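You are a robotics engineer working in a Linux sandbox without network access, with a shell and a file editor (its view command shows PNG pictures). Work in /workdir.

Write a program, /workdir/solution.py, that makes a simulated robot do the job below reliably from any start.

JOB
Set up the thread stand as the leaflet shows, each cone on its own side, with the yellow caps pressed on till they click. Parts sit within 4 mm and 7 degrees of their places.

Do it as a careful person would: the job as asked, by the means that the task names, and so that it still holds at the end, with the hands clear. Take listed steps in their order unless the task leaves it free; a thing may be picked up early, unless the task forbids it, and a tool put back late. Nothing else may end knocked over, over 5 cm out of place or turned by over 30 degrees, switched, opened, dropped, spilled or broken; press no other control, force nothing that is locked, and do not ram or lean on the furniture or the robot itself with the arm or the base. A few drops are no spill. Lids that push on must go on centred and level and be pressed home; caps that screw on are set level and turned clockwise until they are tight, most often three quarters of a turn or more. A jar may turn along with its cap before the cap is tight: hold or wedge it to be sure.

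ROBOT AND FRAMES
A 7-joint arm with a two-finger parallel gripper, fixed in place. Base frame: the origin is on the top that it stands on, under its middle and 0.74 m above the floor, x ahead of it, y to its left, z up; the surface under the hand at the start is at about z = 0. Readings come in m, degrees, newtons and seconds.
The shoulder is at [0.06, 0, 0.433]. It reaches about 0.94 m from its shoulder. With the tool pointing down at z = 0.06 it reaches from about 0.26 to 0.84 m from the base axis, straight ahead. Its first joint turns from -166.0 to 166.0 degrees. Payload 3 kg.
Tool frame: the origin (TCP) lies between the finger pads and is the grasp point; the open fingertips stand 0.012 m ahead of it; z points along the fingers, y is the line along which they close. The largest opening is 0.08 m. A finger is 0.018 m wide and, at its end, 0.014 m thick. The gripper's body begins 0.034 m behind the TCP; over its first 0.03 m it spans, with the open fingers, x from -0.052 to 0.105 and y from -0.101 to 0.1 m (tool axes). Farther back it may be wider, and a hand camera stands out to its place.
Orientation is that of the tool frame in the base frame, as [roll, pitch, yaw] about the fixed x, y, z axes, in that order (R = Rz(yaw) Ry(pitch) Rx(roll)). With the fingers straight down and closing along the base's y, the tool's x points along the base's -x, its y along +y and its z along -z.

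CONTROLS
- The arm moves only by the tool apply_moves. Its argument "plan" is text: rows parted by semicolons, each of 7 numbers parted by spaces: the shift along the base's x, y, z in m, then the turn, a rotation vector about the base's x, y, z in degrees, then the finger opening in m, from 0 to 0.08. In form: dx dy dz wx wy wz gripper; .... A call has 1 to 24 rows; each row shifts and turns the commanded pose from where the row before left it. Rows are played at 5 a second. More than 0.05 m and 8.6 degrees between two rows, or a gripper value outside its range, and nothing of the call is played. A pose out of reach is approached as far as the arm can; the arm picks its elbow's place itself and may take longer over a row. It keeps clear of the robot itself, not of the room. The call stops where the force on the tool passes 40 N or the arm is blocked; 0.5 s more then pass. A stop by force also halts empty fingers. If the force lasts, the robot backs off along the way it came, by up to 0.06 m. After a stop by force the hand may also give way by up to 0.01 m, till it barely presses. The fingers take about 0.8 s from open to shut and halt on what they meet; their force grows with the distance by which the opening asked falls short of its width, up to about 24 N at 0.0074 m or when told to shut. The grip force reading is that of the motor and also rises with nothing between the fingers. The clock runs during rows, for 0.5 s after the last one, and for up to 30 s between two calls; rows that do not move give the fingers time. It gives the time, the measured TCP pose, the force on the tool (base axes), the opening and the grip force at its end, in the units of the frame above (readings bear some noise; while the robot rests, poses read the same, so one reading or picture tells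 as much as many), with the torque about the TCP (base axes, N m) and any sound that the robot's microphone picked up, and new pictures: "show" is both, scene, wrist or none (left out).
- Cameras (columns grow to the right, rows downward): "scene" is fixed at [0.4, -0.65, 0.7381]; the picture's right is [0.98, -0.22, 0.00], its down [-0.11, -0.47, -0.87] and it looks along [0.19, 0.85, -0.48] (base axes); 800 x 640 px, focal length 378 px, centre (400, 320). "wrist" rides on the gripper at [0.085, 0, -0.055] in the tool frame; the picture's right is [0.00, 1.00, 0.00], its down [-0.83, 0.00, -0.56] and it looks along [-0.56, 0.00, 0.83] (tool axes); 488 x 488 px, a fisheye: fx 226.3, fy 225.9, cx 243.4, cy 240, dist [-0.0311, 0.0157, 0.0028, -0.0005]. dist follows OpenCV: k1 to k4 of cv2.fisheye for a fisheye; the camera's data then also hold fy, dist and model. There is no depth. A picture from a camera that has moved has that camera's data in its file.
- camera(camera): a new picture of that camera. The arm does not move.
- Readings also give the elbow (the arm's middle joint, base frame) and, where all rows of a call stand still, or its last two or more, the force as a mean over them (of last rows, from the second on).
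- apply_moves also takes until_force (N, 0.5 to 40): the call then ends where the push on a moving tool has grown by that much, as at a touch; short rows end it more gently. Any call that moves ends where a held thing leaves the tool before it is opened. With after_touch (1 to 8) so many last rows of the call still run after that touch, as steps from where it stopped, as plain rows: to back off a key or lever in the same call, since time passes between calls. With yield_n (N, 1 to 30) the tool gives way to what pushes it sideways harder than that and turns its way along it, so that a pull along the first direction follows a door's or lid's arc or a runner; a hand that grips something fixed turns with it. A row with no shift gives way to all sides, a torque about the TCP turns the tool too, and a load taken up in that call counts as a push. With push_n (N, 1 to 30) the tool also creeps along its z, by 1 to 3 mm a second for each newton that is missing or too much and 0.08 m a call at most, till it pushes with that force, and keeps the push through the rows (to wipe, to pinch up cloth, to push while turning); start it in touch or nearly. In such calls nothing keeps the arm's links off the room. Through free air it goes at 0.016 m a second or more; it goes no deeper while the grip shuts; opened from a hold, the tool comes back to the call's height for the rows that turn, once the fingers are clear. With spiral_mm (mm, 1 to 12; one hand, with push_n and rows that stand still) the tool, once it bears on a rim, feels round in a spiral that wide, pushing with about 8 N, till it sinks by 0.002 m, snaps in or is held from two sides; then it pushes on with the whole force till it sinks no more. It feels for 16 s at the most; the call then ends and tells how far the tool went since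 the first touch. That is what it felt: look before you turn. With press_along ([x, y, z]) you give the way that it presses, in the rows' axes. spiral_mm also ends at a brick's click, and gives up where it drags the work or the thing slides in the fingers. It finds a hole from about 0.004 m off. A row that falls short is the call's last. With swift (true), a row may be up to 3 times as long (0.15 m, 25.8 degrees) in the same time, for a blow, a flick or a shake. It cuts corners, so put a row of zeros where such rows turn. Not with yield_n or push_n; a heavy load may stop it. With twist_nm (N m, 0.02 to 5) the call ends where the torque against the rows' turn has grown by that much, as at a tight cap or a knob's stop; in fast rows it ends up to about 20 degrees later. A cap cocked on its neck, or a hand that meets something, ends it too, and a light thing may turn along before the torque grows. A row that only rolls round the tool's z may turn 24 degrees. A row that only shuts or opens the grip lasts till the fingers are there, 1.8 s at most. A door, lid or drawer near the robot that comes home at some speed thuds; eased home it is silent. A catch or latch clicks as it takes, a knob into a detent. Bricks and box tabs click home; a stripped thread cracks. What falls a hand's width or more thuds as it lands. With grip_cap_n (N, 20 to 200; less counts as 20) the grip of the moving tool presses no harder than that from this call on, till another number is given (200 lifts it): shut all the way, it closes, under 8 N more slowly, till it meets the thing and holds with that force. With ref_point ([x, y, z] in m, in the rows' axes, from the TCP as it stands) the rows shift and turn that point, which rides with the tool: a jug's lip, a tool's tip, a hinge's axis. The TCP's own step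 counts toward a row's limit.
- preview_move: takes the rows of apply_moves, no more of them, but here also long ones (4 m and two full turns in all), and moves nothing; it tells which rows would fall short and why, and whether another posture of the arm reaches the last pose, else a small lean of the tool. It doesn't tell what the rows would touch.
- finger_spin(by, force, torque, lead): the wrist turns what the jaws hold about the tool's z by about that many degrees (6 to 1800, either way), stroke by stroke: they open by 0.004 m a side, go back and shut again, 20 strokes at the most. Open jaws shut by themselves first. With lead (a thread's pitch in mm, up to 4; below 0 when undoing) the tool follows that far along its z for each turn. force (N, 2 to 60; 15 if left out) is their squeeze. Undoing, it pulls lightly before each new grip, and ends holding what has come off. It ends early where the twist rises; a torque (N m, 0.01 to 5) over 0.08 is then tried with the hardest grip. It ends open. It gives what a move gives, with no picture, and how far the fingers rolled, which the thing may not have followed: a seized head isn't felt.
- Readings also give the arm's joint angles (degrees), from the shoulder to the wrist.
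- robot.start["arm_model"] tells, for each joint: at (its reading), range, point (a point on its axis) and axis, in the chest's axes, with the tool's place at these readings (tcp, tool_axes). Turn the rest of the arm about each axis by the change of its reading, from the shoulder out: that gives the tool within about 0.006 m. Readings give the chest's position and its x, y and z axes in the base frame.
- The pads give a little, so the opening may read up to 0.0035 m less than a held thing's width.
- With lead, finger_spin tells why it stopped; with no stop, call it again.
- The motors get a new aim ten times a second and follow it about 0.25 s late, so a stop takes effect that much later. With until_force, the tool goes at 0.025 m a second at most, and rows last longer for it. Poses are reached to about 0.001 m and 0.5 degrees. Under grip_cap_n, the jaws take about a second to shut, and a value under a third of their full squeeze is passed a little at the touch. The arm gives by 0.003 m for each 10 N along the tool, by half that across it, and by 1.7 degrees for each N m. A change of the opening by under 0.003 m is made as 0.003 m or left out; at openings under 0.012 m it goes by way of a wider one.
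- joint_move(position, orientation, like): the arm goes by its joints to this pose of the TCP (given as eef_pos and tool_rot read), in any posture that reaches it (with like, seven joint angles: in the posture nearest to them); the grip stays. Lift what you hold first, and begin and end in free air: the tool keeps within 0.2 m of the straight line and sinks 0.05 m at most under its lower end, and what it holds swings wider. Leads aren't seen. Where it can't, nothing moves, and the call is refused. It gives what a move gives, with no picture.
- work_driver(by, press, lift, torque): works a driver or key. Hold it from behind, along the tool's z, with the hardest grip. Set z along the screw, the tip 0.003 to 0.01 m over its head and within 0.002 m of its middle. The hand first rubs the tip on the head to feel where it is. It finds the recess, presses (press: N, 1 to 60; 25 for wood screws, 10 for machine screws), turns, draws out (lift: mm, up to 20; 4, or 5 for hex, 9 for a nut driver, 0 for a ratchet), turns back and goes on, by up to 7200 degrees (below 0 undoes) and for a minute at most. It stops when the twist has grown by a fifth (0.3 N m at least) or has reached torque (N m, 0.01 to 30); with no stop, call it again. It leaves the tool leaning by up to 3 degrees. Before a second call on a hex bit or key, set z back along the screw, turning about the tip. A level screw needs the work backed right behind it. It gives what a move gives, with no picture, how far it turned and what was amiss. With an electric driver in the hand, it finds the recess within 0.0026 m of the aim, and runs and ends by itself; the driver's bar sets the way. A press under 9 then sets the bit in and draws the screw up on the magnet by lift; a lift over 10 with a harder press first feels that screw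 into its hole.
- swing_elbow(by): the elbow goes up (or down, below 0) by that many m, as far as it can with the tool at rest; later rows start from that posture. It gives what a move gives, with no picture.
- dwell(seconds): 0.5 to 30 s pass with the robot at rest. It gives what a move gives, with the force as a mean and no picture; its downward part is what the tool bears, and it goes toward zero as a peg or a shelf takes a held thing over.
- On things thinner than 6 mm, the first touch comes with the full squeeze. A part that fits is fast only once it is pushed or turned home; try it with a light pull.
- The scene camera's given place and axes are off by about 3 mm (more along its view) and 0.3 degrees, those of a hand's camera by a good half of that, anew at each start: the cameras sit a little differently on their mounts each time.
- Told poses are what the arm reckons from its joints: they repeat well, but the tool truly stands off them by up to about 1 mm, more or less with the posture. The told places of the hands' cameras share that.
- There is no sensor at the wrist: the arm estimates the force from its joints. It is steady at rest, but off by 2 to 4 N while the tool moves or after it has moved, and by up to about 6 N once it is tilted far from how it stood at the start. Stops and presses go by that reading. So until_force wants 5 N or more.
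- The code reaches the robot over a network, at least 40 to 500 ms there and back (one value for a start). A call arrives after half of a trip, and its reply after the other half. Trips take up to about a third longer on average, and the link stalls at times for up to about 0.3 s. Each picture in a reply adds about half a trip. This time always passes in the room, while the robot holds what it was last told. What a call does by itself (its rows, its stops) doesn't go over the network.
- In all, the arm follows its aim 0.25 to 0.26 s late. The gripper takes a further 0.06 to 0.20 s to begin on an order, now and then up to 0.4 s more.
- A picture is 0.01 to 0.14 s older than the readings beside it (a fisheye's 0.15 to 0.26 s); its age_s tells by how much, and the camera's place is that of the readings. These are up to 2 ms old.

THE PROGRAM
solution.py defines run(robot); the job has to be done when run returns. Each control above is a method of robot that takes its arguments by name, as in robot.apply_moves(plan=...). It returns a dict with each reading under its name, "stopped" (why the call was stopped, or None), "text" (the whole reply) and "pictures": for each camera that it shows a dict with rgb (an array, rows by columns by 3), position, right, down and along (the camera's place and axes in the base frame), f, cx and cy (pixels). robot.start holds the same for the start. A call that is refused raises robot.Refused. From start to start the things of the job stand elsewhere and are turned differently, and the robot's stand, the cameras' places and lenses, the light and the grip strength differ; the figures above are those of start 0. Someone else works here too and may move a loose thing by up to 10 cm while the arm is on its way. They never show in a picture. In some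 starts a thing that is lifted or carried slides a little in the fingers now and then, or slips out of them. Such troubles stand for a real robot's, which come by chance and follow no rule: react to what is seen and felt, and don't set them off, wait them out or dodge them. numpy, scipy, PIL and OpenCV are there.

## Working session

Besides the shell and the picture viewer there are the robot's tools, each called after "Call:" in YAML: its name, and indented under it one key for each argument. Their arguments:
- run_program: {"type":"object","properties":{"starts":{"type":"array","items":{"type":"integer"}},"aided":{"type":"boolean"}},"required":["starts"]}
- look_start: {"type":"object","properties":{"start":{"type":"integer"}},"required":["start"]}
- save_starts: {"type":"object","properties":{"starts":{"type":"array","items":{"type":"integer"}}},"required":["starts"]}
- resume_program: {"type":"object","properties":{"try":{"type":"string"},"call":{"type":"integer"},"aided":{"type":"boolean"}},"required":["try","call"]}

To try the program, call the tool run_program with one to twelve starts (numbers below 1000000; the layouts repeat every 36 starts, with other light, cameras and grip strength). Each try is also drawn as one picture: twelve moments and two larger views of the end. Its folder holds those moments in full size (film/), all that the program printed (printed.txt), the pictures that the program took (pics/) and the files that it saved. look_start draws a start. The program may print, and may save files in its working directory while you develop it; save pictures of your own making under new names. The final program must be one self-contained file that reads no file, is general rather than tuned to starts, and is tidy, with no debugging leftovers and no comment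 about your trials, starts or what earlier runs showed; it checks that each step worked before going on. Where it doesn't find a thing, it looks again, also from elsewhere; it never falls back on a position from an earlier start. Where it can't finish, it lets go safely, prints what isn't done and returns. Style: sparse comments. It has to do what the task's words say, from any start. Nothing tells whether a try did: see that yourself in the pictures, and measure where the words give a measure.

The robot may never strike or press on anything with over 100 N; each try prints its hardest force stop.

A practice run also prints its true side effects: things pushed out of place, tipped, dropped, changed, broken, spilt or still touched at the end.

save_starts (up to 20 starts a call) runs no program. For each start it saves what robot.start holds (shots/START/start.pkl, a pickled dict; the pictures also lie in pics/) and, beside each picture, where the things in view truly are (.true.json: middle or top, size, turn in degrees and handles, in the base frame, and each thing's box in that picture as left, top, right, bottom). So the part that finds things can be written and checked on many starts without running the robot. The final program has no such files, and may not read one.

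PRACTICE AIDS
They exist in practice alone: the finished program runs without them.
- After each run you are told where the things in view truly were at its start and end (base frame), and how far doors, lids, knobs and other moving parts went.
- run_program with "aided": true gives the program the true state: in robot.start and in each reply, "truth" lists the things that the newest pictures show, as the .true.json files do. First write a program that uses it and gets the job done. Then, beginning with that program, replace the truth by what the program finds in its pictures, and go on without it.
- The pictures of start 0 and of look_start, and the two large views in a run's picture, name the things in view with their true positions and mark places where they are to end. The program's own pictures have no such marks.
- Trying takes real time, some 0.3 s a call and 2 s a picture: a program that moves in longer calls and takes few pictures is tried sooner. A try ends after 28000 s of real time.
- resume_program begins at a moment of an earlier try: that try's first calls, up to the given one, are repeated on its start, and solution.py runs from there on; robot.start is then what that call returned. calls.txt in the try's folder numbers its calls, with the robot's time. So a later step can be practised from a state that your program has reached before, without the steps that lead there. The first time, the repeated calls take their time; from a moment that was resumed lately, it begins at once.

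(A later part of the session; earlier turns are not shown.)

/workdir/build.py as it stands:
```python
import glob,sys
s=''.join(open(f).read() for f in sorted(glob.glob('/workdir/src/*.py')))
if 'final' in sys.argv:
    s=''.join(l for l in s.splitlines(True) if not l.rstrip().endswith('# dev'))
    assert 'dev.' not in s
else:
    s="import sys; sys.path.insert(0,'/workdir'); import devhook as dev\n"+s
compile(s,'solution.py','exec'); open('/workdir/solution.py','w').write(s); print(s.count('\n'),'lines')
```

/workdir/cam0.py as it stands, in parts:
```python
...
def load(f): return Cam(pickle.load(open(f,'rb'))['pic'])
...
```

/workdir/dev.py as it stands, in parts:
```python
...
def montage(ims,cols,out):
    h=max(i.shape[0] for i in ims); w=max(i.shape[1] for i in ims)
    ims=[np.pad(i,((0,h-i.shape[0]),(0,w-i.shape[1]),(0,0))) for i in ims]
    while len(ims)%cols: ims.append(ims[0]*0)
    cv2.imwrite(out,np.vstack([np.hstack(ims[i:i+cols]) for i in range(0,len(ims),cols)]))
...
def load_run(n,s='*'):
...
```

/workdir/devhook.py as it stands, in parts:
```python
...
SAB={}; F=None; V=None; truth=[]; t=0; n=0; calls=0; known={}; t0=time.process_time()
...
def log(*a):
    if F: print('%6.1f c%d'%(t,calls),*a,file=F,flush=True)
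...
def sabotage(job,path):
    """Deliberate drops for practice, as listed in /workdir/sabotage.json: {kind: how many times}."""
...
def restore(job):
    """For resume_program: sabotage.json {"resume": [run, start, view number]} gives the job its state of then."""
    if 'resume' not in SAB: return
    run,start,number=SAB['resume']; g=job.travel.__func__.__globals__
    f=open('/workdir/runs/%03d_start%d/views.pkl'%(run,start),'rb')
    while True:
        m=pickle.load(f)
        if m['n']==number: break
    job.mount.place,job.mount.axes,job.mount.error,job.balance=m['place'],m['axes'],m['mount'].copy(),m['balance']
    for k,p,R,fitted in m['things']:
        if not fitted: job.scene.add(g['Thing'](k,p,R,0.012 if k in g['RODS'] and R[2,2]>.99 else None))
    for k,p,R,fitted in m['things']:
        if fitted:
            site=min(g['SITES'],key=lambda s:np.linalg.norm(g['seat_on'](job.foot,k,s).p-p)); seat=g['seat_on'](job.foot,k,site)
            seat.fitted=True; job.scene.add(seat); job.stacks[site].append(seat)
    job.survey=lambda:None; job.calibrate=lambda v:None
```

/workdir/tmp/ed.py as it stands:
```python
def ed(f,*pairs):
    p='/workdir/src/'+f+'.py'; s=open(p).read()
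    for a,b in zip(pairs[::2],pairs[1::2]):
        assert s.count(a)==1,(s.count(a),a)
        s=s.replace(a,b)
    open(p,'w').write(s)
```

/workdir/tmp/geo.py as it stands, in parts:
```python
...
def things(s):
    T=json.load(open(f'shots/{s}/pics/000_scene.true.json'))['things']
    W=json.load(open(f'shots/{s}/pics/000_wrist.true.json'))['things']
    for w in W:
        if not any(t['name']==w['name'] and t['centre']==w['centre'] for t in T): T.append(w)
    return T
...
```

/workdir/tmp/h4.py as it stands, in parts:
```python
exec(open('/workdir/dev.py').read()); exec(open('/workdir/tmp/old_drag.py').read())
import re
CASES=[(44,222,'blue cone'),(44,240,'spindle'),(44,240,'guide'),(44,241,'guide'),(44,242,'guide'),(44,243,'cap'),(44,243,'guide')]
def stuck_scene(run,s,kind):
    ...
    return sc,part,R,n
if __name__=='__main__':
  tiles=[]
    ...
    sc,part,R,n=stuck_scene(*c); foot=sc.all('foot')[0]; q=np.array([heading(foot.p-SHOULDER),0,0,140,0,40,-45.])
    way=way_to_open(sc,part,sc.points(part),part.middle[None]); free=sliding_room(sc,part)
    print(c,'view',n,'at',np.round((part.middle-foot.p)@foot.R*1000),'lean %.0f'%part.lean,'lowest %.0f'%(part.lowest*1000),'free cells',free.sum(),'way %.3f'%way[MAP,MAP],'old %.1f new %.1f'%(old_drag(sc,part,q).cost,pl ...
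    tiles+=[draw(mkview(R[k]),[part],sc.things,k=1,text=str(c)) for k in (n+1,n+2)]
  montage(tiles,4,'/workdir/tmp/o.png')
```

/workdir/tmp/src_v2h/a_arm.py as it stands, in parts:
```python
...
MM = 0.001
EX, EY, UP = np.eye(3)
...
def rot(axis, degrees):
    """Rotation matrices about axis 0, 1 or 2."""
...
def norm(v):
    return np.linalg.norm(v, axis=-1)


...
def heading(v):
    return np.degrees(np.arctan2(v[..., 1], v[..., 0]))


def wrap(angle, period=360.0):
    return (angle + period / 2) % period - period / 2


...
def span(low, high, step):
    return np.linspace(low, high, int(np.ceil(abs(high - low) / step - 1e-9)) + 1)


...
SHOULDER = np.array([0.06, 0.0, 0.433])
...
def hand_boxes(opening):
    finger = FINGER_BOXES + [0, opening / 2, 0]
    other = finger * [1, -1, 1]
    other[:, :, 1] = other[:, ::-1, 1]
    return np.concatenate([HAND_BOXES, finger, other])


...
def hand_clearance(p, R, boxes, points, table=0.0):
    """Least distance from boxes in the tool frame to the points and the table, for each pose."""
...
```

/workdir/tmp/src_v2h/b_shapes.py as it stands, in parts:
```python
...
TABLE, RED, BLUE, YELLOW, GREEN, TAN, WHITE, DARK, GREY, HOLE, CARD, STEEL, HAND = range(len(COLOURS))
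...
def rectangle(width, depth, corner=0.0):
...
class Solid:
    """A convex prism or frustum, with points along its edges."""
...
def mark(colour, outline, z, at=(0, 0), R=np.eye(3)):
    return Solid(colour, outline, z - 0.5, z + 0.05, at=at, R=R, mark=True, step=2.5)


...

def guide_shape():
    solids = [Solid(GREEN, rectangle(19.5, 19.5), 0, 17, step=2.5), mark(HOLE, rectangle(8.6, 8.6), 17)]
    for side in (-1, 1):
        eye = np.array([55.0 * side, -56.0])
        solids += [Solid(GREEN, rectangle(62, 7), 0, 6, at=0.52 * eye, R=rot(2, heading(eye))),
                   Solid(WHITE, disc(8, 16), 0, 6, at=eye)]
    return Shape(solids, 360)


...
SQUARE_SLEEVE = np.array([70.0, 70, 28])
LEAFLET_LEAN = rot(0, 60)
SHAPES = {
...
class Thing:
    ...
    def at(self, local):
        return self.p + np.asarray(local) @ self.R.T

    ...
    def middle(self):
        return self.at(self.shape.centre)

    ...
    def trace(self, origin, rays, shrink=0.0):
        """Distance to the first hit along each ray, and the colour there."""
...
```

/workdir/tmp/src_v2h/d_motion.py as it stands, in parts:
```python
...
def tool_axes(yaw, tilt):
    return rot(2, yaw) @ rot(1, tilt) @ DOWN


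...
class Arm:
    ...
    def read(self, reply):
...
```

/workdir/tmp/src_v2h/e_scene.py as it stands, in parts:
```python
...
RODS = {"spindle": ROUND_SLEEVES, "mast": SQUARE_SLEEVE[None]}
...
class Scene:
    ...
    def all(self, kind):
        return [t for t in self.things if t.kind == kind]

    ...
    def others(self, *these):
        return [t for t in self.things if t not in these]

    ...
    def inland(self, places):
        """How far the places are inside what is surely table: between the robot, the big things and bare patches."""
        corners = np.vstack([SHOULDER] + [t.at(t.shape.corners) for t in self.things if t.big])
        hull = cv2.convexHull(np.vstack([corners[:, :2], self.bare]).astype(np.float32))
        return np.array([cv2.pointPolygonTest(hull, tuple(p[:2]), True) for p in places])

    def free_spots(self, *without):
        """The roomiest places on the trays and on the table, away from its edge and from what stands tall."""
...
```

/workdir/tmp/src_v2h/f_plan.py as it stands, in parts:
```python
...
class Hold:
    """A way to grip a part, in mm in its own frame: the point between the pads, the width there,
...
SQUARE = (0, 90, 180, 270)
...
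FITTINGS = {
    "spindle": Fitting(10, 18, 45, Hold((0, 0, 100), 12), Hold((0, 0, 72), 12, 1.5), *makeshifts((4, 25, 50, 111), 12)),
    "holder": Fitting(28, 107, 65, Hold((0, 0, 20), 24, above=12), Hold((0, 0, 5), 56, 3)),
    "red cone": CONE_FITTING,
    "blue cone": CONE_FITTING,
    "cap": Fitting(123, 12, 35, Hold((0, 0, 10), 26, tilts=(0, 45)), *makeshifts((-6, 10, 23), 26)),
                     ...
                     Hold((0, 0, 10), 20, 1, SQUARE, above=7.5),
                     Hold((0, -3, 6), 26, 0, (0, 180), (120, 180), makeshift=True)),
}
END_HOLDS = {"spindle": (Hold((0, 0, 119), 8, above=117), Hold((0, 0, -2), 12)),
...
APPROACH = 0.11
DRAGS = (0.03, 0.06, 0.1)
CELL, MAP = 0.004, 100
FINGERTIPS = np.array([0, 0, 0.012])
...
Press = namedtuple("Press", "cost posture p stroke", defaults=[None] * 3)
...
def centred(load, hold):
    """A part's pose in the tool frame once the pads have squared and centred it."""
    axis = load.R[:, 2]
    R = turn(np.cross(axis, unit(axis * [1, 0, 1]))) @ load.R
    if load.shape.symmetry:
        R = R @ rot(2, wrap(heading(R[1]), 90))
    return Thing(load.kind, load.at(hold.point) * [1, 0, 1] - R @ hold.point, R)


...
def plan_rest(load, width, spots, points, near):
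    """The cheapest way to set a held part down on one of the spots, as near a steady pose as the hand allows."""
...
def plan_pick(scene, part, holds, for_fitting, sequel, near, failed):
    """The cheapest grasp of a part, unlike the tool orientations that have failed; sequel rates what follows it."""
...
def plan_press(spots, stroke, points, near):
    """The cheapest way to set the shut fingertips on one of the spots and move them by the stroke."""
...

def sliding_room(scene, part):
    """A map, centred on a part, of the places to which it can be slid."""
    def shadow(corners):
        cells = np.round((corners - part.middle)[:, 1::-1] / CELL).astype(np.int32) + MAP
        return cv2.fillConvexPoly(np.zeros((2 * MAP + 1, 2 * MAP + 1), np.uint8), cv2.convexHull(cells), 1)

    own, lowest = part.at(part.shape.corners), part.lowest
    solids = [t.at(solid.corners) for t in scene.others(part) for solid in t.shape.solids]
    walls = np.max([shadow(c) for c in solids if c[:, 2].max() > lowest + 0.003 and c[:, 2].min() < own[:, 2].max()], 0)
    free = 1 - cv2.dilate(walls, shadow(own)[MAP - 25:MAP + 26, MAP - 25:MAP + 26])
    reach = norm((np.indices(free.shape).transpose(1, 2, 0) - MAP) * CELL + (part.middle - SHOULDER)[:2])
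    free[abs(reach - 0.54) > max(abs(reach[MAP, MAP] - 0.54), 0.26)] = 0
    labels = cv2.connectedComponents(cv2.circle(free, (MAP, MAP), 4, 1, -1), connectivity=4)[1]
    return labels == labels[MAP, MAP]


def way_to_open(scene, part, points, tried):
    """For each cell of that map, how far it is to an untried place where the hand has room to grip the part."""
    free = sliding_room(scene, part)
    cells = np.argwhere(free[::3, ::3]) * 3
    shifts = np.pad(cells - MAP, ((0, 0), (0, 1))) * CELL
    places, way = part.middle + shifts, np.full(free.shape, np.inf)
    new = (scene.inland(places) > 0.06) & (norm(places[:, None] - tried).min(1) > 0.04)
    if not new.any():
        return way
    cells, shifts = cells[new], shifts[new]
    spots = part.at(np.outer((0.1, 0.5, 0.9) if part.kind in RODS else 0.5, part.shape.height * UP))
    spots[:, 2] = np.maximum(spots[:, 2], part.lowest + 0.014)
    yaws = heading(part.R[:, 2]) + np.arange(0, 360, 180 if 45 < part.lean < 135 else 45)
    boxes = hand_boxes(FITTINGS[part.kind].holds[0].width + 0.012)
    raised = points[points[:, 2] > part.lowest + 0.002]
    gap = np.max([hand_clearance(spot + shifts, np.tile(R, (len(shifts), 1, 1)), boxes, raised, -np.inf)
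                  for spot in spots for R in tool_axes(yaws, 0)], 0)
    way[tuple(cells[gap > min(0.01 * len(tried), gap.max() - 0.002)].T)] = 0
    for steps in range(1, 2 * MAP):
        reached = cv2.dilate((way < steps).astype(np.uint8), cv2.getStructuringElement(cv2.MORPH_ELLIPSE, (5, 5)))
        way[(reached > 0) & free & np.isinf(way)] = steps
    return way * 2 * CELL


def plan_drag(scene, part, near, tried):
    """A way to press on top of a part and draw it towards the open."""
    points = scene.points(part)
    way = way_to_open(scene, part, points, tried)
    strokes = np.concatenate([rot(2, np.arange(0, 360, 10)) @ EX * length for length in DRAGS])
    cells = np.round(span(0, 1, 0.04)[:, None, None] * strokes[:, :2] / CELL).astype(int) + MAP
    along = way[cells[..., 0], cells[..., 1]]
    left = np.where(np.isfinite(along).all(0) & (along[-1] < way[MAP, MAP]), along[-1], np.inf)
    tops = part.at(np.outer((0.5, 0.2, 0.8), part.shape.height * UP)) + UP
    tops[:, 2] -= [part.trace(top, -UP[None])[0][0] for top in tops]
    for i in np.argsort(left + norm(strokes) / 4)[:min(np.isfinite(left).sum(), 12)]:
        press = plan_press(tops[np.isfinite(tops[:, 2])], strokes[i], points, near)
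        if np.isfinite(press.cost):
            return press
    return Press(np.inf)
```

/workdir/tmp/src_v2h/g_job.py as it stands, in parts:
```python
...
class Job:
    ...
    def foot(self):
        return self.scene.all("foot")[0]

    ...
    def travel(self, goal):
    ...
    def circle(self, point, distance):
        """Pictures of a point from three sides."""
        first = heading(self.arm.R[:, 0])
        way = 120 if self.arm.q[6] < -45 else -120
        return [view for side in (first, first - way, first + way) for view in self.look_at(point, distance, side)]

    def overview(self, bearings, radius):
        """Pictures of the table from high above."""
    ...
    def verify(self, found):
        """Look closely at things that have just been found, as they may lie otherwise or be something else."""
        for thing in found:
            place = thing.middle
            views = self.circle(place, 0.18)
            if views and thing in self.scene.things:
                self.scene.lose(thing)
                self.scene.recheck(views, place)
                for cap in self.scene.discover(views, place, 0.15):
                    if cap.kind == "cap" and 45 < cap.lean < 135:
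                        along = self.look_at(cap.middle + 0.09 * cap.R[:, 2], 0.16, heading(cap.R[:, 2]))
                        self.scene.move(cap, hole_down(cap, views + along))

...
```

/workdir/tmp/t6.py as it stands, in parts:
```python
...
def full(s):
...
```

```bash
cd /workdir; cat > tmp/e1.py <<'EOF'
exec(open('/workdir/tmp/ed.py').read())
s=open('/workdir/src/f_plan.py').read()
a=s.index('def sliding_room'); b=s.index('def way_to_open')
ed('f_plan',s[a:b],'''def sliding_room(scene, part, slack):
    """A map, centred on a part, of the places to which it can be slid if it may brush things by slack cells."""
    def shadow(solids):
        covered = np.zeros((2 * MAP + 1, 2 * MAP + 1), np.uint8)
        for corners in solids:
            cells = np.round((corners - part.middle)[:, 1::-1] / CELL).astype(np.int32) + MAP
            cv2.fillConvexPoly(covered, cv2.convexHull(cells), 1)
        return covered

    own = shadow(part.at(solid.corners) for solid in part.shape.solids)[MAP - 25:MAP + 26, MAP - 25:MAP + 26]
    low, high = part.lowest + 0.003, part.at(part.shape.corners)[:, 2].max()
    solids = [t.at(solid.corners) for t in scene.others(part) for solid in t.shape.solids]
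    walls = shadow(corners for corners in solids if corners[:, 2].max() > low and corners[:, 2].min() < high)
    free = 1 - cv2.erode(cv2.dilate(walls, own), np.ones((2 * slack + 1, 2 * slack + 1)))
    reach = norm((np.indices(free.shape).transpose(1, 2, 0) - MAP) * CELL + (part.middle - SHOULDER)[:2])
    free[abs(reach - 0.54) > max(abs(reach[MAP, MAP] - 0.54), 0.26)] = 0
    labels = cv2.connectedComponents(cv2.circle(free, (MAP, MAP), 4, 1, -1), connectivity=4)[1]
    return labels == labels[MAP, MAP]


''')
ed('f_plan','''def way_to_open(scene, part, points, tried):''','''def way_to_open(scene, part, points, tried, slack):''')
ed('f_plan','''    free = sliding_room(scene, part)
''','''    free = sliding_room(scene, part, slack)
''')
s=open('/workdir/src/f_plan.py').read()
a=s.index('def plan_drag')
ed('f_plan',s[a:],'''def plan_drag(scene, part, near, tried):
    """A way to press on top of a part and draw it towards the open."""
    points = scene.points(part)
    tops = np.outer((0.5, 0.2, 0.8), part.shape.height * UP)
    tops = part.at([tops[0], *(MM * EYES)] if part.kind == "guide" else tops) + UP
    tops[:, 2] -= [part.trace(top, -UP[None])[0][0] for top in tops]
    for slack, lengths in DRAGS:
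        way = way_to_open(scene, part, points, tried, slack)
        strokes = np.concatenate([rot(2, np.arange(0, 360, 10)) @ EX * length for length in lengths])
        cells = np.round(span(0, 1, 0.04)[:, None, None] * strokes[:, :2] / CELL).astype(int) + MAP
        along = way[cells[..., 0], cells[..., 1]]
        left = np.where(np.isfinite(along).all(0) & (along[-1] < way[MAP, MAP]), along[-1], np.inf)
        for i in np.argsort(left + norm(strokes) / 4)[:min(np.isfinite(left).sum(), 12)]:
            press = plan_press(tops[np.isfinite(tops[:, 2])], strokes[i], points, near)
            if np.isfinite(press.cost):
                return press
    return Press(np.inf)
''')
ed('f_plan','DRAGS = (0.03, 0.06, 0.1)\n','DRAGS = ((0, (0.03, 0.06, 0.1)), (1, (0.04,)), (2, (0.04,)), (4, (0.03,)))\n')
ed('f_plan','''                     Hold((0, -3, 6), 26, 0, (0, 180), (120, 180), makeshift=True)),
''','''                     Hold((0, -3, 6), 26, 0, (0, 180), (120, 180), makeshift=True),
                     *(Hold(eye, 16, 6, heading(eye) + SQUARE[::2], makeshift=True) for eye in EYES)),
''')
ed('f_plan','R = R @ rot(2, wrap(heading(R[1]), 90))','R = R @ rot(2, wrap(heading(R[1]) - hold.yaws[0], 90))')
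ed('b_shapes','''def guide_shape():
    solids = [Solid(GREEN, rectangle(19.5, 19.5), 0, 17, step=2.5), mark(HOLE, rectangle(8.6, 8.6), 17)]
    for side in (-1, 1):
        eye = np.array([55.0 * side, -56.0])
''','''def guide_shape():
    solids = [Solid(GREEN, rectangle(19.5, 19.5), 0, 17, step=2.5), mark(HOLE, rectangle(8.6, 8.6), 17)]
    for eye in EYES[:, :2]:
''')
ed('b_shapes','LEAFLET_LEAN = ','EYES = np.array([[-55.0, -56, 3], [55, -56, 3]])\nLEAFLET_LEAN = ')
ed('g_job','''        """Look closely at things that have just been found, as they may lie otherwise or be something else."""
        for thing in found:
            place = thing.middle
            views = self.circle(place, 0.18)
            if views and thing in self.scene.things:
''','''        """Look closely at things that have just been found, as they may lie otherwise or be something else."""
        for thing in found:
            place = thing.middle
            views = self.circle(place, 0.18)
            if thing in self.scene.things and not views:
                self.scene.things.remove(thing)
            elif thing in self.scene.things:
''')
EOF
python3 tmp/e1.py; grep -n "^def heading" -A3 src/a_arm.py; python3 build.py
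python3 - <<'EOF'
s=open('/workdir/tmp/h4.py').read()
a=s.index("    way=way_to_open")
s=s[:a]+'''    t0=time.time(); rest=lambda part,load,width: plan_rest(load,width,sc.free_spots(part),sc.points(part),q).cost
    g=plan_pick(sc,part,FITTINGS[part.kind].holds,False,rest,q,[]); d=plan_drag(sc,part,q,part.middle[None])
    print(c,'view',n,'at',np.round((part.middle-foot.p)@foot.R*1000),'lean %.0f'%part.lean,'grasp %.1f'%g.cost,g.hold and (g.hold.point*1000,g.tilt),'drag %.1f'%d.cost,np.isfinite(d.cost) and (np.round((d.p-foot.p)@foot.R*1000),np.round(d.stroke@foot.R*1000)),'%.0fs'%(time.time()-t0),flush=True)
'''
open('/workdir/tmp/h5.py','w').write(s)
EOF
python3 tmp/h5.py
```

```text
42:def heading(v):
43-    return np.degrees(np.arctan2(v[..., 1], v[..., 0]))
44-
45-
2078 lines
(44, 222, 'blue cone') view 78 at [123.  -7.  25.] lean 99 grasp inf None drag inf False 1s
(44, 240, 'spindle') view 30 at [-596.  147.    6.] lean 90 grasp inf None drag inf False 25s
(44, 240, 'guide') view 176 at [22. 29. 19.] lean 0 grasp inf None drag 7.7 (array([64., 80., 30.]), array([-26., -30.,   0.])) 1s
(44, 241, 'guide') view 169 at [ -3. -11.  16.] lean 167 grasp inf None drag inf False 0s
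(44, 242, 'guide') view 158 at [81. 27. 16.] lean 167 grasp inf None drag 3.0 (array([105.,  40.,  43.]), array([31., 51.,  0.])) 1s
(44, 243, 'cap') view 114 at [-14. -12.  19.] lean 180 grasp inf None drag inf False 21s
(44, 243, 'guide') view 197 at [16. 53. 13.] lean 165 grasp inf None drag inf False 0s
```

```bash
cd /workdir; cat > tmp/h6.py <<'EOF'
exec(open('/workdir/tmp/h4.py').read().split("if __name__")[0])
tiles=[]
for c in (CASES[0],CASES[3],CASES[6]):
    sc,part,R,n=stuck_scene(*c); foot=sc.all('foot')[0]; q=np.array([heading(foot.p-SHOULDER),0,0,140,0,40,-45.]); P=sc.points(part)
    for slack in (0,1,2,4):
        free=sliding_room(sc,part,slack); way=way_to_open(sc,part,P,part.middle[None],slack)
        im=np.zeros((*free.shape,3),np.uint8); im[free]=(90,90,90); im[way==0]=(0,200,0); im=cv2.resize(im,None,fx=2,fy=2,interpolation=0)
        for pts,col in ((P,(255,200,0)),(part.at(part.shape.points),(0,0,255))):
            for p in pts: cv2.circle(im,tuple(int(v) for v in ((p-part.middle)[1::-1]/CELL+MAP)*2),0,col,-1)
        cv2.putText(im,f'{c[1]} slack {slack} way {way[MAP,MAP]:.2f}',(5,20),0,.5,(255,255,255),1); tiles.append(im)
    if part.kind=='guide':
        print('eyes',np.round((part.at(MM*EYES)-foot.p)@foot.R*1000))
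        for h in FITTINGS['guide'].holds[3:]: print(plan_pick(sc,part,[h],False,lambda *_:0,q,[]).cost)
montage(tiles,4,'/workdir/tmp/o.png')
EOF
python3 tmp/h6.py
```

```text
eyes [[ 57.   5.  15.]
 [-23. -70.  15.]]
inf
inf
eyes [[ 20. -10.  16.]
 [-38.  83.   6.]]
inf
inf
```

View /workdir/tmp/o.png

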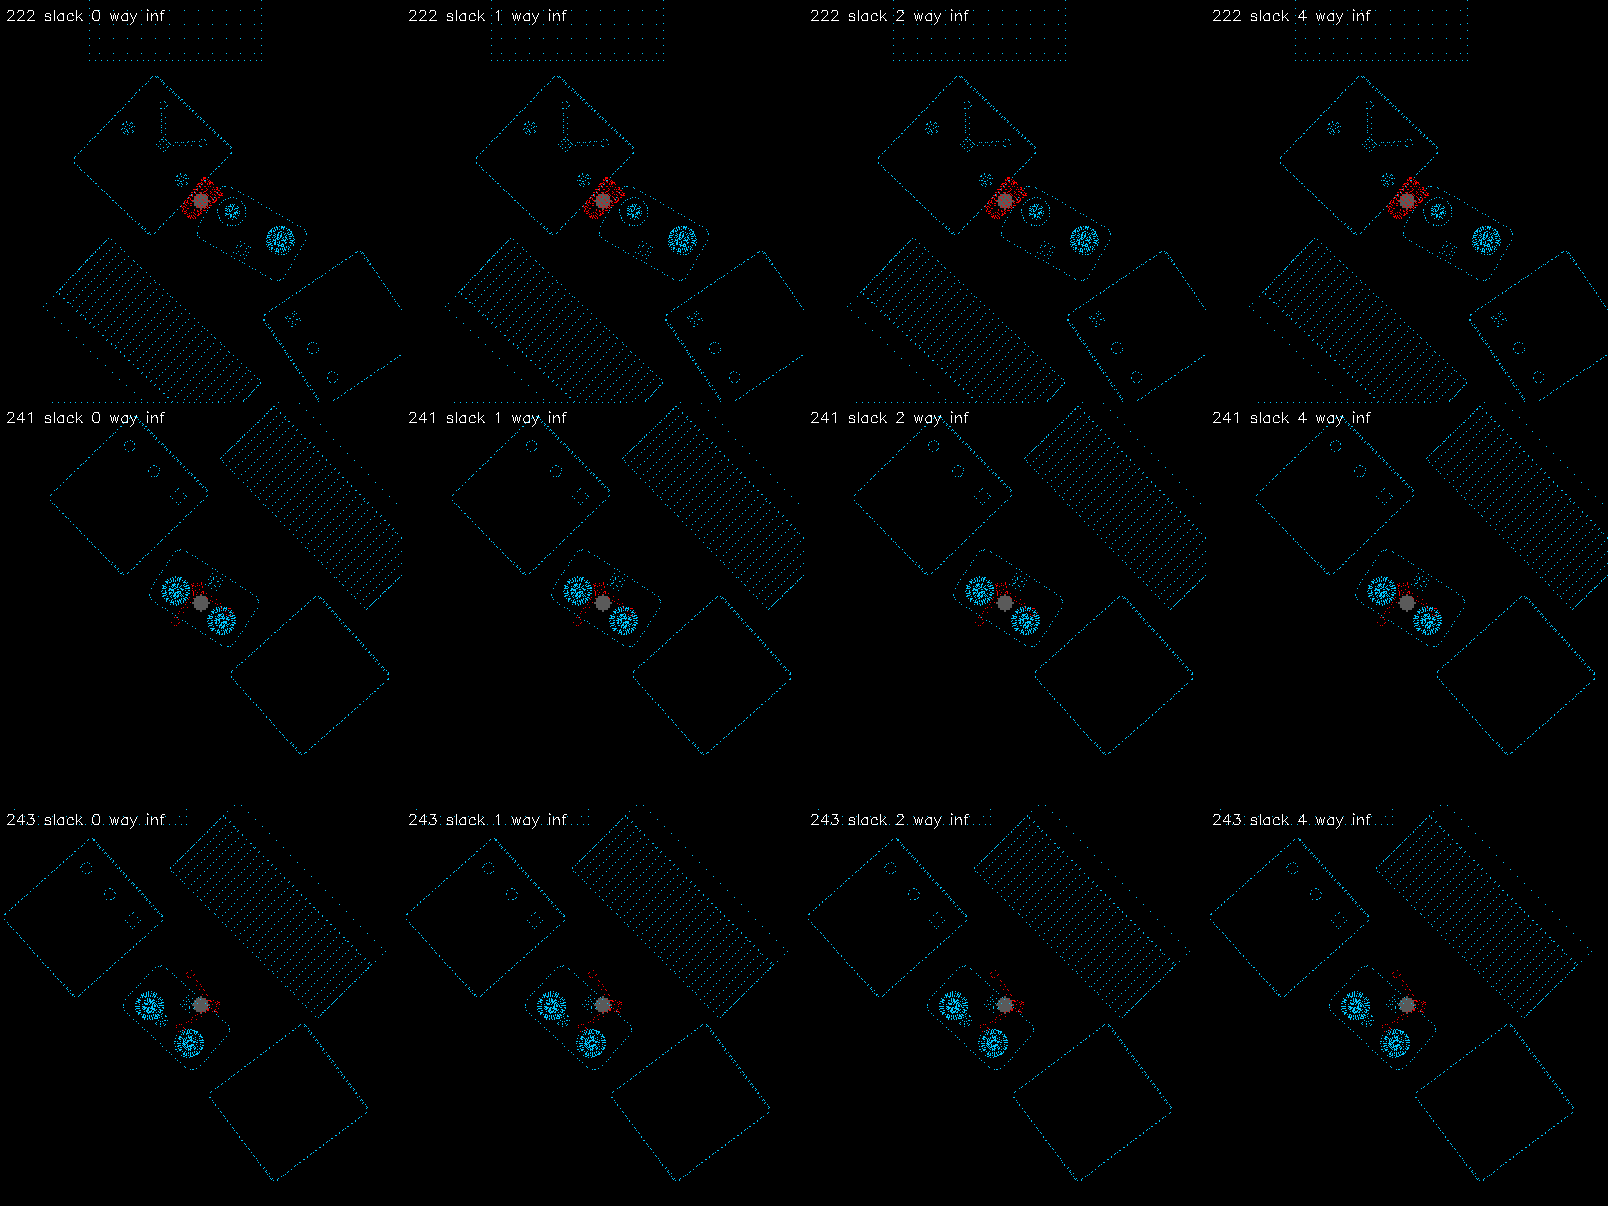

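```bash
cd /workdir; cat > tmp/e1.py <<'EOF'
exec(open('/workdir/tmp/ed.py').read())
s=open('/workdir/src/f_plan.py').read()
a=s.index('def sliding_room')
ed('f_plan',s[a:],'''def sliding_tolls(scene, part):
    """A map, centred on a part, of how hard it is to slide it through each cell: 1 where nothing is in its way."""
    def shadow(solids):
        covered = np.zeros((2 * MAP + 1, 2 * MAP + 1), np.float32)
        for corners in solids:
            cells = np.round((corners - part.middle)[:, 1::-1] / CELL).astype(np.int32) + MAP
            cv2.fillConvexPoly(covered, cv2.convexHull(cells), 1)
        return covered

    own = shadow(part.at(solid.corners) for solid in part.shape.solids)[MAP - 25:MAP + 26, MAP - 25:MAP + 26]
    low, high = part.lowest + 0.003, part.at(part.shape.corners)[:, 2].max()
    solids = [t.at(solid.corners) for t in scene.others(part) for solid in t.shape.solids]
    walls = shadow(corners for corners in solids if corners[:, 2].max() > low and corners[:, 2].min() < high)
    reach = norm((np.indices(walls.shape).transpose(1, 2, 0) - MAP) * CELL + (part.middle - SHOULDER)[:2])
    return 1 + 2 * cv2.filter2D(walls, -1, own) + 1000 * np.maximum(abs(reach - 0.54) - 0.26, 0)


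def way_to_open(scene, part, points, tried, tolls):
    """For each cell of that map, the toll to an untried place where the hand has room to grip the part."""
    cells = np.argwhere(tolls[::3, ::3] < 2) * 3
    shifts = np.pad(cells - MAP, ((0, 0), (0, 1))) * CELL
    places, way = part.middle + shifts, np.full(tolls.shape, np.inf)
    new = (scene.inland(places) > 0.06) & (norm(places[:, None] - tried).min(1) > 0.04)
    if not new.any():
        return way
    cells, shifts = cells[new], shifts[new]
    spots = part.at(np.outer((0.1, 0.5, 0.9) if part.kind in RODS else 0.5, part.shape.height * UP))
    spots[:, 2] = np.maximum(spots[:, 2], part.lowest + 0.014)
    yaws = heading(part.R[:, 2]) + np.arange(0, 360, 180 if 45 < part.lean < 135 else 45)
    boxes = hand_boxes(FITTINGS[part.kind].holds[0].width + 0.012)
    raised = points[points[:, 2] > part.lowest + 0.002]
    gap = np.max([hand_clearance(spot + shifts, np.tile(R, (len(shifts), 1, 1)), boxes, raised, -np.inf)
                  for spot in spots for R in tool_axes(yaws, 0)], 0)
    way[tuple(cells[gap > min(0.01 * len(tried), gap.max() - 0.002)].T)] = 0
    for shape in (cv2.MORPH_CROSS, cv2.MORPH_RECT) * MAP:
        way = np.minimum(way, cv2.erode(way, cv2.getStructuringElement(shape, (3, 3))) + tolls * CELL)
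    return way


def plan_drag(scene, part, near, tried):
    """A way to press on top of a part and draw it towards the open."""
    points, tolls = scene.points(part), sliding_tolls(scene, part)
    way = way_to_open(scene, part, points, tried, tolls)
    strokes = np.concatenate([rot(2, np.arange(0, 360, 10)) @ EX * length for length in DRAGS])
    cells = np.round(span(0, 1, 0.04)[:, None, None] * strokes[:, :2] / CELL).astype(int) + MAP
    along, left = tolls[cells[..., 0], cells[..., 1]], way[tuple(cells[-1].T)]
    useful = np.nonzero((left < way[MAP, MAP]) & (along.max(0) < tolls[MAP, MAP] + 40))[0]
    tops = np.outer((0.5, 0.2, 0.8), part.shape.height * UP)
    tops = part.at([tops[0], *(MM * EYES)] if part.kind == "guide" else tops) + UP
    tops[:, 2] -= [part.trace(top, -UP[None])[0][0] for top in tops]
    for i in useful[np.argsort((left + (along.mean(0) - 0.75) * norm(strokes))[useful])][:20]:
        press = plan_press(tops[np.isfinite(tops[:, 2])], strokes[i], points, near)
        if np.isfinite(press.cost):
            return press
    return Press(np.inf)
''')
ed('f_plan','DRAGS = ((0, (0.03, 0.06, 0.1)), (1, (0.04,)), (2, (0.04,)), (4, (0.03,)))\n','DRAGS = (0.03, 0.06, 0.1)\n')
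ed('f_plan','''makeshift=True),
                     *(Hold(eye, 16, 6, heading(eye) + SQUARE[::2], makeshift=True) for eye in EYES)),
''','''makeshift=True)),
''')
ed('f_plan','R = R @ rot(2, wrap(heading(R[1]) - hold.yaws[0], 90))','R = R @ rot(2, wrap(heading(R[1]), 90))')
EOF
python3 tmp/e1.py; python3 build.py; python3 tmp/h5.py; (timeout 400 python3 tmp/g4.py 1 45 > tmp/g4_1.txt &) ; timeout 400 python3 tmp/g4.py 2 45 > tmp/g4_2.txt; sleep 15; cat tmp/g4_[12].txt | grep -oE "DIRECT|FREED|LIMIT|STUCK" | sort | uniq -c; grep -hE "LIMIT|STUCK" tmp/g4_[12].txt
```

```text
2071 lines
(44, 222, 'blue cone') view 78 at [123.  -7.  25.] lean 99 grasp inf None drag 0.8 (array([123.,  -7.,  60.]), array([ 0., 30.,  0.])) 1s
(44, 240, 'spindle') view 30 at [-596.  147.    6.] lean 90 grasp inf None drag inf False 12s
(44, 240, 'guide') view 176 at [22. 29. 19.] lean 0 grasp inf None drag 6.1 (array([64., 80., 30.]), array([-16., -26.,   0.])) 1s
(44, 241, 'guide') view 169 at [ -3. -11.  16.] lean 167 grasp inf None drag 7.7 (array([-25., -77.,  33.]), array([28., 12.,  0.])) 1s
(44, 242, 'guide') view 158 at [81. 27. 16.] lean 167 grasp inf None drag 2.7 (array([106.,  44.,  45.]), array([30.,  4.,  0.])) 1s
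(44, 243, 'cap') view 114 at [-14. -12.  19.] lean 180 grasp inf None drag inf False 8s
(44, 243, 'guide') view 197 at [16. 53. 13.] lean 165 grasp inf None drag 5.6 (array([38., 75., 43.]), array([-1., 30.,  0.])) 1s
     41 DIRECT
     41 FREED
      2 LIMIT
      3 STUCK
1/5 91 spindle [  41 -125] 5 [  99 -110] [ 129 -113] [ 159 -111] STUCK 9s
1/17 91 spindle [ 101 -100] 0 [  52 -134] [  73 -113] [ 133 -108] [ 163 -111] STUCK 10s
2/0 200 spindle [-113 -138] 11 [ -14 -127] [  86 -115] [ 185 -122] [ 212 -108] [312 -97] [367 -14] [345   7] [316   3] [288  15] LIMIT 17s
2/6 200 spindle [  37 -100] 0 [  72 -148] [ 121 -113] [ 220 -102] [ 245 -118] [299 -91] [305   8] [363  -6] [343 -28] [285 -44] LIMIT 22s
2/38 91 spindle [  89 -100] 0 [  46 -142] [  68 -121] [  92 -104] [ 152 -110] STUCK 9s
```

```bash
cd /workdir; rm -rf tmp/src_v2i; cp -r src tmp/src_v2i; python3 - <<'EOF'
s=open('/workdir/devhook.py').read()
a=s.index("    run,start,number=SAB['resume']"); b=s.index("    job.mount.place,job")
s=s[:a]+'''    g=job.travel.__func__.__globals__; ms=[]
    for run,start,number in SAB['resume']:
        f=open('/workdir/runs/%03d_start%d/views.pkl'%(run,start),'rb')
        while True:
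            m=pickle.load(f)
            if m['n']==number: break
        ms.append(m)
    m=min(ms,key=lambda m:np.linalg.norm(m['p']-job.arm.p)); log('RESUMED',m['n'],np.linalg.norm(m['p']-job.arm.p))
'''+s[b:]
s=s.replace("job.survey=lambda:None;","job.survey=lambda:job.overview(*g['SWEEPS'][0]);")
open('/workdir/devhook.py','w').write(s)
exec(open('/workdir/dev.py').read())
for st,n in ((222,79),(242,159),(241,170),(243,198),(240,177)):
    m=load_run(44,st)[n]; print(st,n,m['call'],m['p'],m['width'])
EOF
echo '{"resume":[[44,222,79],[44,242,159],[44,241,170],[44,243,198]]}' > sabotage.json; python3 build.py
```

```text
222 79 256 [0.44   0.095  0.2418] 0.0794
242 159 576 [0.5813 0.1062 0.2424] 0.0797
241 170 570 [0.601  0.1632 0.242 ] 0.0801
243 198 626 [0.5873 0.2613 0.2418] 0.0797
240 177 586 [ 0.4621 -0.3185  0.2417] 0.0795
2071 lines
```

Call:
resume_program:
  try: "044_start222"
  call: 256
  aided: true

```text
start 222: the program ran to its end; ended at 1197 s after 391 calls; force stops 1, the hardest at 40 N; side effects: none; picture: runs/045_start222/film.png
truly, at the start (base frame, m): thread stand foot middle [0.49, 0.195, 0.018], turned -120.0 degrees; cone spindle middle [0.778, 0.356, 0.067], turned -146.0 degrees; cone holder middle [0.697, 0.44, 0.018], turned -146.0 degrees; red thread cone middle [0.347, -0.091, 0.044], turned -134.0 degrees; cone spindle middle [0.72, 0.316, 0.067], turned -146.0 degrees; cone holder middle [0.614, 0.383, 0.018], turned -146.0 degrees; blue thread cone middle [0.423, -0.012, 0.044], turned -134.0 degrees; guide mast middle [0.663, 0.277, 0.091], turned -146.0 degrees; thread guide middle [0.293, 0.037, 0.013], turned -134.0 degrees; spindle cap middle [0.383, 0.055, 0.013], turned -134.0 degrees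; spindle cap middle [0.279, -0.053, 0.013], turned -134.0 degrees; thread stand leaflet middle [0.713, -0.003, 0.133], turned -134.0 degrees; thread cone tray middle [0.335, -0.003, 0.007], turned -134.0 degrees
truly, at the end (base frame, m): thread stand foot middle [0.49, 0.195, 0.018], turned -120.0 degrees; cone holder middle [0.447, 0.157, 0.042], turned -133.0 degrees; red thread cone middle [0.501, 0.252, 0.078], turned -133.0 degrees; cone holder middle [0.502, 0.252, 0.042], turned -152.0 degrees; blue thread cone middle [0.447, 0.157, 0.078], turned 140.0 degrees; guide mast middle [0.524, 0.176, 0.097], turned -120.0 degrees; thread guide middle [0.499, 0.191, 0.171], turned -120.0 degrees; spindle cap middle [0.502, 0.252, 0.132], turned -116.0 degrees; spindle cap middle [0.447, 0.156, 0.132], turned -44.0 degrees; thread stand leaflet middle [0.713, -0.003, 0.133], turned -134.0 degrees; spindle tray middle [0.681, 0.374, 0.014], turned -146.0 degrees; thread cone tray middle [0.33, -0.008, 0.007], turned -133.0 degrees
blue cone, right: the blue cone had to be drawn out
blue cone, right: the blue cone had to be drawn out
blue cone, right: the blue cone had to be drawn out
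blue cone, right: the blue cone had to be drawn out
blue cone, right: the blue cone had to be drawn out
blue cone, right: the blue cone had to be drawn out
blue cone, right: the blue cone needs another grip
cap, left: the cap isn't where it was
The thread stand is set up.
```

Call:
resume_program:
  try: "044_start242"
  call: 576
  aided: true

```text
start 242: the program ran to its end; ended at 2039 s after 469 calls; force stops 0; side effects: none; picture: runs/046_start242/film.png
truly, at the start (base frame, m): thread stand foot middle [0.533, 0.155, 0.018], turned -129.0 degrees; cone spindle middle [0.848, 0.359, 0.067], turned -130.0 degrees; cone holder middle [0.747, 0.417, 0.018], turned -130.0 degrees; red thread cone middle [0.367, -0.121, 0.044], turned -126.0 degrees; cone spindle middle [0.803, 0.305, 0.067], turned -130.0 degrees; cone holder middle [0.683, 0.34, 0.018], turned -130.0 degrees; blue thread cone middle [0.432, -0.033, 0.044], turned -126.0 degrees; guide mast middle [0.759, 0.251, 0.091], turned -130.0 degrees; thread guide middle [0.297, -0.001, 0.013], turned -126.0 degrees; spindle cap middle [0.384, 0.028, 0.013], turned -126.0 degrees; spindle cap middle [0.295, -0.093, 0.013], turned -126.0 degrees; thread cone tray middle [0.343, -0.035, 0.007], turned -126.0 degrees; thread stand leaflet middle [0.739, -0.045, 0.133], turned -135.0 degrees
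truly, at the end (base frame, m): thread stand foot middle [0.533, 0.155, 0.018], turned -129.0 degrees; cone holder middle [0.553, 0.209, 0.042], turned -138.0 degrees; red thread cone middle [0.553, 0.209, 0.078], turned -83.0 degrees; cone holder middle [0.484, 0.123, 0.042], turned 126.0 degrees; blue thread cone middle [0.483, 0.123, 0.078], turned -87.0 degrees; guide mast middle [0.564, 0.13, 0.097], turned 51.0 degrees; thread guide middle [0.502, 0.069, 0.008], turned -21.0 degrees; spindle cap middle [0.482, 0.123, 0.132], turned -19.0 degrees; spindle cap middle [0.553, 0.209, 0.132], turned -120.0 degrees; thread stand leaflet middle [0.739, -0.045, 0.133], turned -135.0 degrees; thread cone tray middle [0.343, -0.035, 0.007], turned -126.0 degrees; spindle tray middle [0.749, 0.35, 0.014], turned -129.0 degrees
guide, back: the guide had to be drawn out
guide, back: the guide had to be drawn out
guide, back: the guide isn't where it was
guide, back: the guide isn't where it was
guide, back: the guide isn't where it was
guide, back: the guide isn't where it was
guide, back: the guide isn't where it was
guide, back: the guide isn't where it was
guide, back: the guide isn't where it was
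guide, back: the guide isn't where it was
guide, back: the guide isn't where it was
guide, back: the guide isn't where it was
guide, back: the guide isn't where it was
guide, back: the guide isn't where it was
guide, back: no guide is in sight
guide, back: the guide isn't where it was
guide, back: the guide isn't where it was
guide, back: the guide isn't where it was
guide, back: the guide isn't where it was
guide, back: the guide isn't where it was
guide, back: the guide isn't where it was
guide, back: the guide isn't where it was
guide, back: the guide isn't where it was
guide, back: the guide isn't where it was
guide, back: the guide isn't where it was
guide, back: the guide isn't where it was
guide, back: the guide isn't where it was
guide, back: the guide isn't where it was
Not fitted: guide (back)
```

Call:
resume_program:
  try: "044_start241"
  call: 570
  aided: true

```text
start 241: the program ran to its end; ended at 1638 s after 250 calls; force stops 0; side effects: none; picture: runs/047_start241/film.png
truly, at the start (base frame, m): thread stand foot middle [0.538, 0.173, 0.018], turned 57.0 degrees; cone spindle middle [0.233, 0.024, 0.067], turned 44.0 degrees; cone holder middle [0.328, -0.044, 0.018], turned 44.0 degrees; red thread cone middle [0.685, 0.474, 0.044], turned 42.0 degrees; cone spindle middle [0.283, 0.073, 0.067], turned 44.0 degrees; cone holder middle [0.4, 0.026, 0.018], turned 44.0 degrees; blue thread cone middle [0.603, 0.401, 0.044], turned 42.0 degrees; guide mast middle [0.333, 0.122, 0.091], turned 44.0 degrees; thread guide middle [0.729, 0.342, 0.013], turned 42.0 degrees; spindle cap middle [0.638, 0.332, 0.013], turned 42.0 degrees; spindle cap middle [0.75, 0.431, 0.013], turned 42.0 degrees; spindle tray middle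 [0.332, 0.023, 0.014], turned 44.0 degrees
truly, at the end (base frame, m): thread stand foot middle [0.537, 0.174, 0.018], turned 58.0 degrees; cone holder middle [0.582, 0.211, 0.042], turned -172.0 degrees; red thread cone middle [0.522, 0.116, 0.078], turned 10.0 degrees; cone holder middle [0.523, 0.117, 0.042], turned -2.0 degrees; blue thread cone middle [0.581, 0.211, 0.078], turned -58.0 degrees; guide mast middle [0.504, 0.195, 0.097], turned 58.0 degrees; thread guide middle [0.54, 0.17, 0.015], turned -68.0 degrees; spindle cap middle [0.582, 0.211, 0.132], turned 97.0 degrees; spindle cap middle [0.522, 0.116, 0.132], turned 25.0 degrees; thread stand leaflet middle [0.342, 0.422, 0.133], turned 44.0 degrees; thread cone tray middle [0.691, 0.385, 0.007], turned 42.0 degrees; spindle tray middle [0.332, 0.023, 0.014], turned 44.0 degrees
guide, back: the guide had to be drawn out
guide, back: the guide can't be reached where it is
guide, back: the guide can't be reached where it is
guide, back: the guide can't be reached where it is
guide, back: the guide can't be reached where it is
guide, back: the guide can't be reached where it is
guide, back: the guide can't be reached where it is
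guide, back: the guide can't be reached where it is
guide, back: the guide can't be reached where it is
guide, back: the guide can't be reached where it is
guide, back: the guide can't be reached where it is
guide, back: the guide can't be reached where it is
guide, back: the guide can't be reached where it is
guide, back: the guide can't be reached where it is
guide, back: the guide can't be reached where it is
guide, back: the guide can't be reached where it is
guide, back: the guide can't be reached where it is
guide, back: the guide can't be reached where it is
guide, back: the guide can't be reached where it is
guide, back: the guide can't be reached where it is
guide, back: the guide can't be reached where it is
guide, back: the guide can't be reached where it is
guide, back: the guide can't be reached where it is
guide, back: the guide can't be reached where it is
guide, back: the guide can't be reached where it is
guide, back: the guide can't be reached where it is
guide, back: the guide can't be reached where it is
guide, back: the guide can't be reached where it is
Not fitted: guide (back)
```

```bash
cd /workdir; echo == 222; grep -E "drag|touched|passed its|TROUBLE" runs/045_start222/log.txt | cut -c1-130 | head -32; echo == 242; grep -vE "travel|follow (foot|cap|leaflet|spindle tray|cone tray|mast|red|blue|holder)|stopped" runs/046_start242/log.txt | awk '/had to be/{n++} n>=2' | head -44 | cut -c1-130; echo == 241; grep -E "drag|touched|passed its" runs/047_start241/log.txt | cut -c1-130 | head
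```

```text
== 222
 471.6 c8 drag blue cone 0.9 [0.423 0.091 0.06 ] [ 0.026 -0.015  0.   ]
 485.4 c13 touched [-0.  -0.2  1.8] [-1.7 -1.   1.5]
 488.4 c15 dragged [ 25.4 -15.6  -0.7] [-1.4 -1.  -1.1]
 489.4 c16 TROUBLE the blue cone had to be drawn out [0.448 0.075 0.12 ]
 532.4 c40 drag blue cone 1.0 [0.425 0.091 0.06 ] [ 0.026 -0.015  0.   ]
 548.6 c44 touched [-0.1 -0.1  1.8] [ 0.7 -1.   1.5]
 551.6 c46 dragged [ 25.3 -15.3  -0.4] [-0.9  0.6  0.1]
 552.9 c47 TROUBLE the blue cone had to be drawn out [0.45  0.075 0.12 ]
 592.6 c71 drag blue cone 1.0 [0.425 0.09  0.06 ] [ 0.026 -0.015  0.   ]
 608.3 c75 touched [-0.1 -0.5  1. ] [ 0.5 -0.4  1.5]
 610.1 c77    stopped: stopped in row 3: the force on the tool passed its limit at 40 N (the readings are from after the stop); th
 610.1 c77 dragged [ 2.2 -1.2  0.3] [0.2 0.2 2.2]
 611.1 c78 TROUBLE the blue cone had to be drawn out [0.427 0.088 0.121]
 648.0 c98 drag blue cone 2.9 [0.442 0.072 0.053] [-0.019  0.023  0.   ]
 664.4 c102 touched [0.6 0.4 2. ] [-0.8  0.4 -0.6]
 667.3 c104 dragged [-18.1  20.4   2.9] [  1.3 -10.5   7.9]
 668.3 c105 TROUBLE the blue cone had to be drawn out [0.422 0.095 0.114]
 708.4 c128 drag blue cone 2.5 [0.387 0.123 0.062] [-0.019  0.023  0.   ]
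 729.1 c134 touched [0.1 0.7 5. ] [-1.  -0.9 -0.2]
 732.2 c136 dragged [-19.   22.8   3.3] [-1.9 -1.1 -1.2]
 733.1 c137 TROUBLE the blue cone had to be drawn out [0.368 0.146 0.125]
 777.0 c161 drag blue cone 1.8 [0.383 0.125 0.062] [-0.015  0.026  0.   ]
 798.0 c167 touched [-1.2 -0.1  1.8] [-0.8 -1.  -0.3]
 801.0 c169 dragged [-12.6  25.9   5. ] [ 1.6 -2.3 14.6]
 802.0 c170 TROUBLE the blue cone had to be drawn out [0.367 0.151 0.122]
 887.8 c212 TROUBLE the blue cone needs another grip [0.424 0.402 0.11 ]
 985.5 c263 TROUBLE the cap isn't where it was [0.378 0.052 0.128]
== 242
1206.0 c48 TROUBLE the guide had to be drawn out [0.474 0.03  0.1  ]
1218.5 c57    MOVED thread guide [0.506, 0.075, 0.015] -16.0 -> [0.502, 0.069, 0.008] -21.0 tilt 179 tcp [ 0.485 -0.008  0.242]
1218.5 c57    MOVED spindle cap [0.485, 0.123, 0.132] -18.0 -> [0.482, 0.123, 0.132] -19.0 tilt 1 tcp [ 0.485 -0.008  0.242]
1218.5 c57 -- view 11 tcp [ 0.485 -0.008  0.242] cpu 13
1223.4 c59 -- view 12 tcp [0.443 0.034 0.242] cpu 13
1232.1 c63 -- view 13 tcp [0.501 0.05  0.242] cpu 13
1232.1 c63    discover guide 0.50 err   1.1   0.3  10.4 yaw -178.7 lean 0.0/179 True
1232.1 c63    discover guide 0.15 err -18.6  -9.5   7.7 yaw  0.9 lean 167.0/179 False
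1247.4 c68 -- view 14 tcp [0.57  0.044 0.172] cpu 17
1255.9 c72 -- view 15 tcp [0.503 0.07  0.172] cpu 17
1262.8 c75 -- view 16 tcp [0.474 0.01  0.131] cpu 18
1262.8 c75    discover guide 0.51 err   1.1   0.6  10.4 yaw -178.7 lean 0.0/179 True
1262.8 c75    discover guide 0.47 err   1.1   0.6  10.4 yaw -178.7 lean 0.0/179 False
1262.8 c75 pick guide cost 3.17 tilt -15.0 hold [ 0.  0. 10.] 0.044 lean 0
1274.8 c81 -- view 17 tcp [0.489 0.03  0.14 ] cpu 21
1274.8 c81    follow guide 0.41 err   0.6   0.9  10.4 yaw -179.9 lean 0.0/179 DOUBT
1274.8 c81 TROUBLE the guide isn't where it was [0.489 0.03  0.14 ]
1286.6 c90 -- view 18 tcp [ 0.476 -0.007  0.242] cpu 21
1291.5 c92 -- view 19 tcp [0.465 0.052 0.242] cpu 22
1299.2 c94 -- view 20 tcp [0.522 0.032 0.241] cpu 22
1299.2 c94    discover guide 0.54 err   1.0   0.5  10.4 yaw -179.0 lean 0.0/179 True
1299.2 c94    discover guide 0.50 err   1.0   0.6  10.4 yaw -179.0 lean 0.0/179 False
1299.2 c94 pick guide cost 3.0 tilt -15.0 hold [ 0.  0. 10.] 0.044 lean 0
1306.9 c97 -- view 21 tcp [0.489 0.03  0.141] cpu 25
1306.9 c97    follow guide 0.42 err   0.5   1.1  10.4 yaw 180.0 lean 0.0/179 DOUBT
1306.9 c97 TROUBLE the guide isn't where it was [0.489 0.03  0.141]
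1316.4 c105 -- view 22 tcp [ 0.475 -0.006  0.242] cpu 25
1321.3 c107 -- view 23 tcp [0.464 0.053 0.242] cpu 26
1329.0 c109 -- view 24 tcp [0.521 0.032 0.241] cpu 26
1329.0 c109    discover guide 0.54 err   0.8   0.8  10.4 yaw -179.2 lean 0.0/179 True
1329.0 c109    discover guide 0.50 err   0.8   0.8  10.4 yaw -179.2 lean 0.0/179 False
1329.0 c109 pick guide cost 3.02 tilt -15.0 hold [ 0.  0. 10.] 0.044 lean 0
1336.6 c112 -- view 25 tcp [0.488 0.031 0.14 ] cpu 29
1336.6 c112    follow guide 0.41 err   0.3   1.1  10.4 yaw -179.9 lean 0.0/179 DOUBT
1336.6 c112 TROUBLE the guide isn't where it was [0.488 0.031 0.14 ]
1345.8 c120 -- view 26 tcp [ 0.474 -0.005  0.242] cpu 29
1351.0 c122 -- view 27 tcp [0.464 0.054 0.242] cpu 29
1358.6 c124 -- view 28 tcp [0.521 0.032 0.242] cpu 29
1358.6 c124    discover guide 0.54 err   0.9   0.7  10.4 yaw -179.1 lean 0.0/179 True
1358.6 c124    discover guide 0.50 err   0.9   0.7  10.4 yaw -179.1 lean 0.0/179 False
1358.6 c124 pick guide cost 2.99 tilt -15.0 hold [ 0.  0. 10.] 0.044 lean 0
1366.3 c127 -- view 29 tcp [0.489 0.03  0.14 ] cpu 33
1366.3 c127    follow guide 0.41 err   0.5   1.0  10.4 yaw -180.0 lean 0.0/179 DOUBT
1366.3 c127 TROUBLE the guide isn't where it was [0.489 0.03  0.14 ]
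== 241
1160.7 c8 drag guide 7.5 [0.589 0.111 0.033] [0.005 0.03  0.   ]
1174.5 c12 touched [ 0.3 -0.3 -6. ] [ 2.3 -2.6  0.7]
1177.5 c14 dragged [10.5 20.8 -5.9] [  5.5 -14.8   0.2]
```

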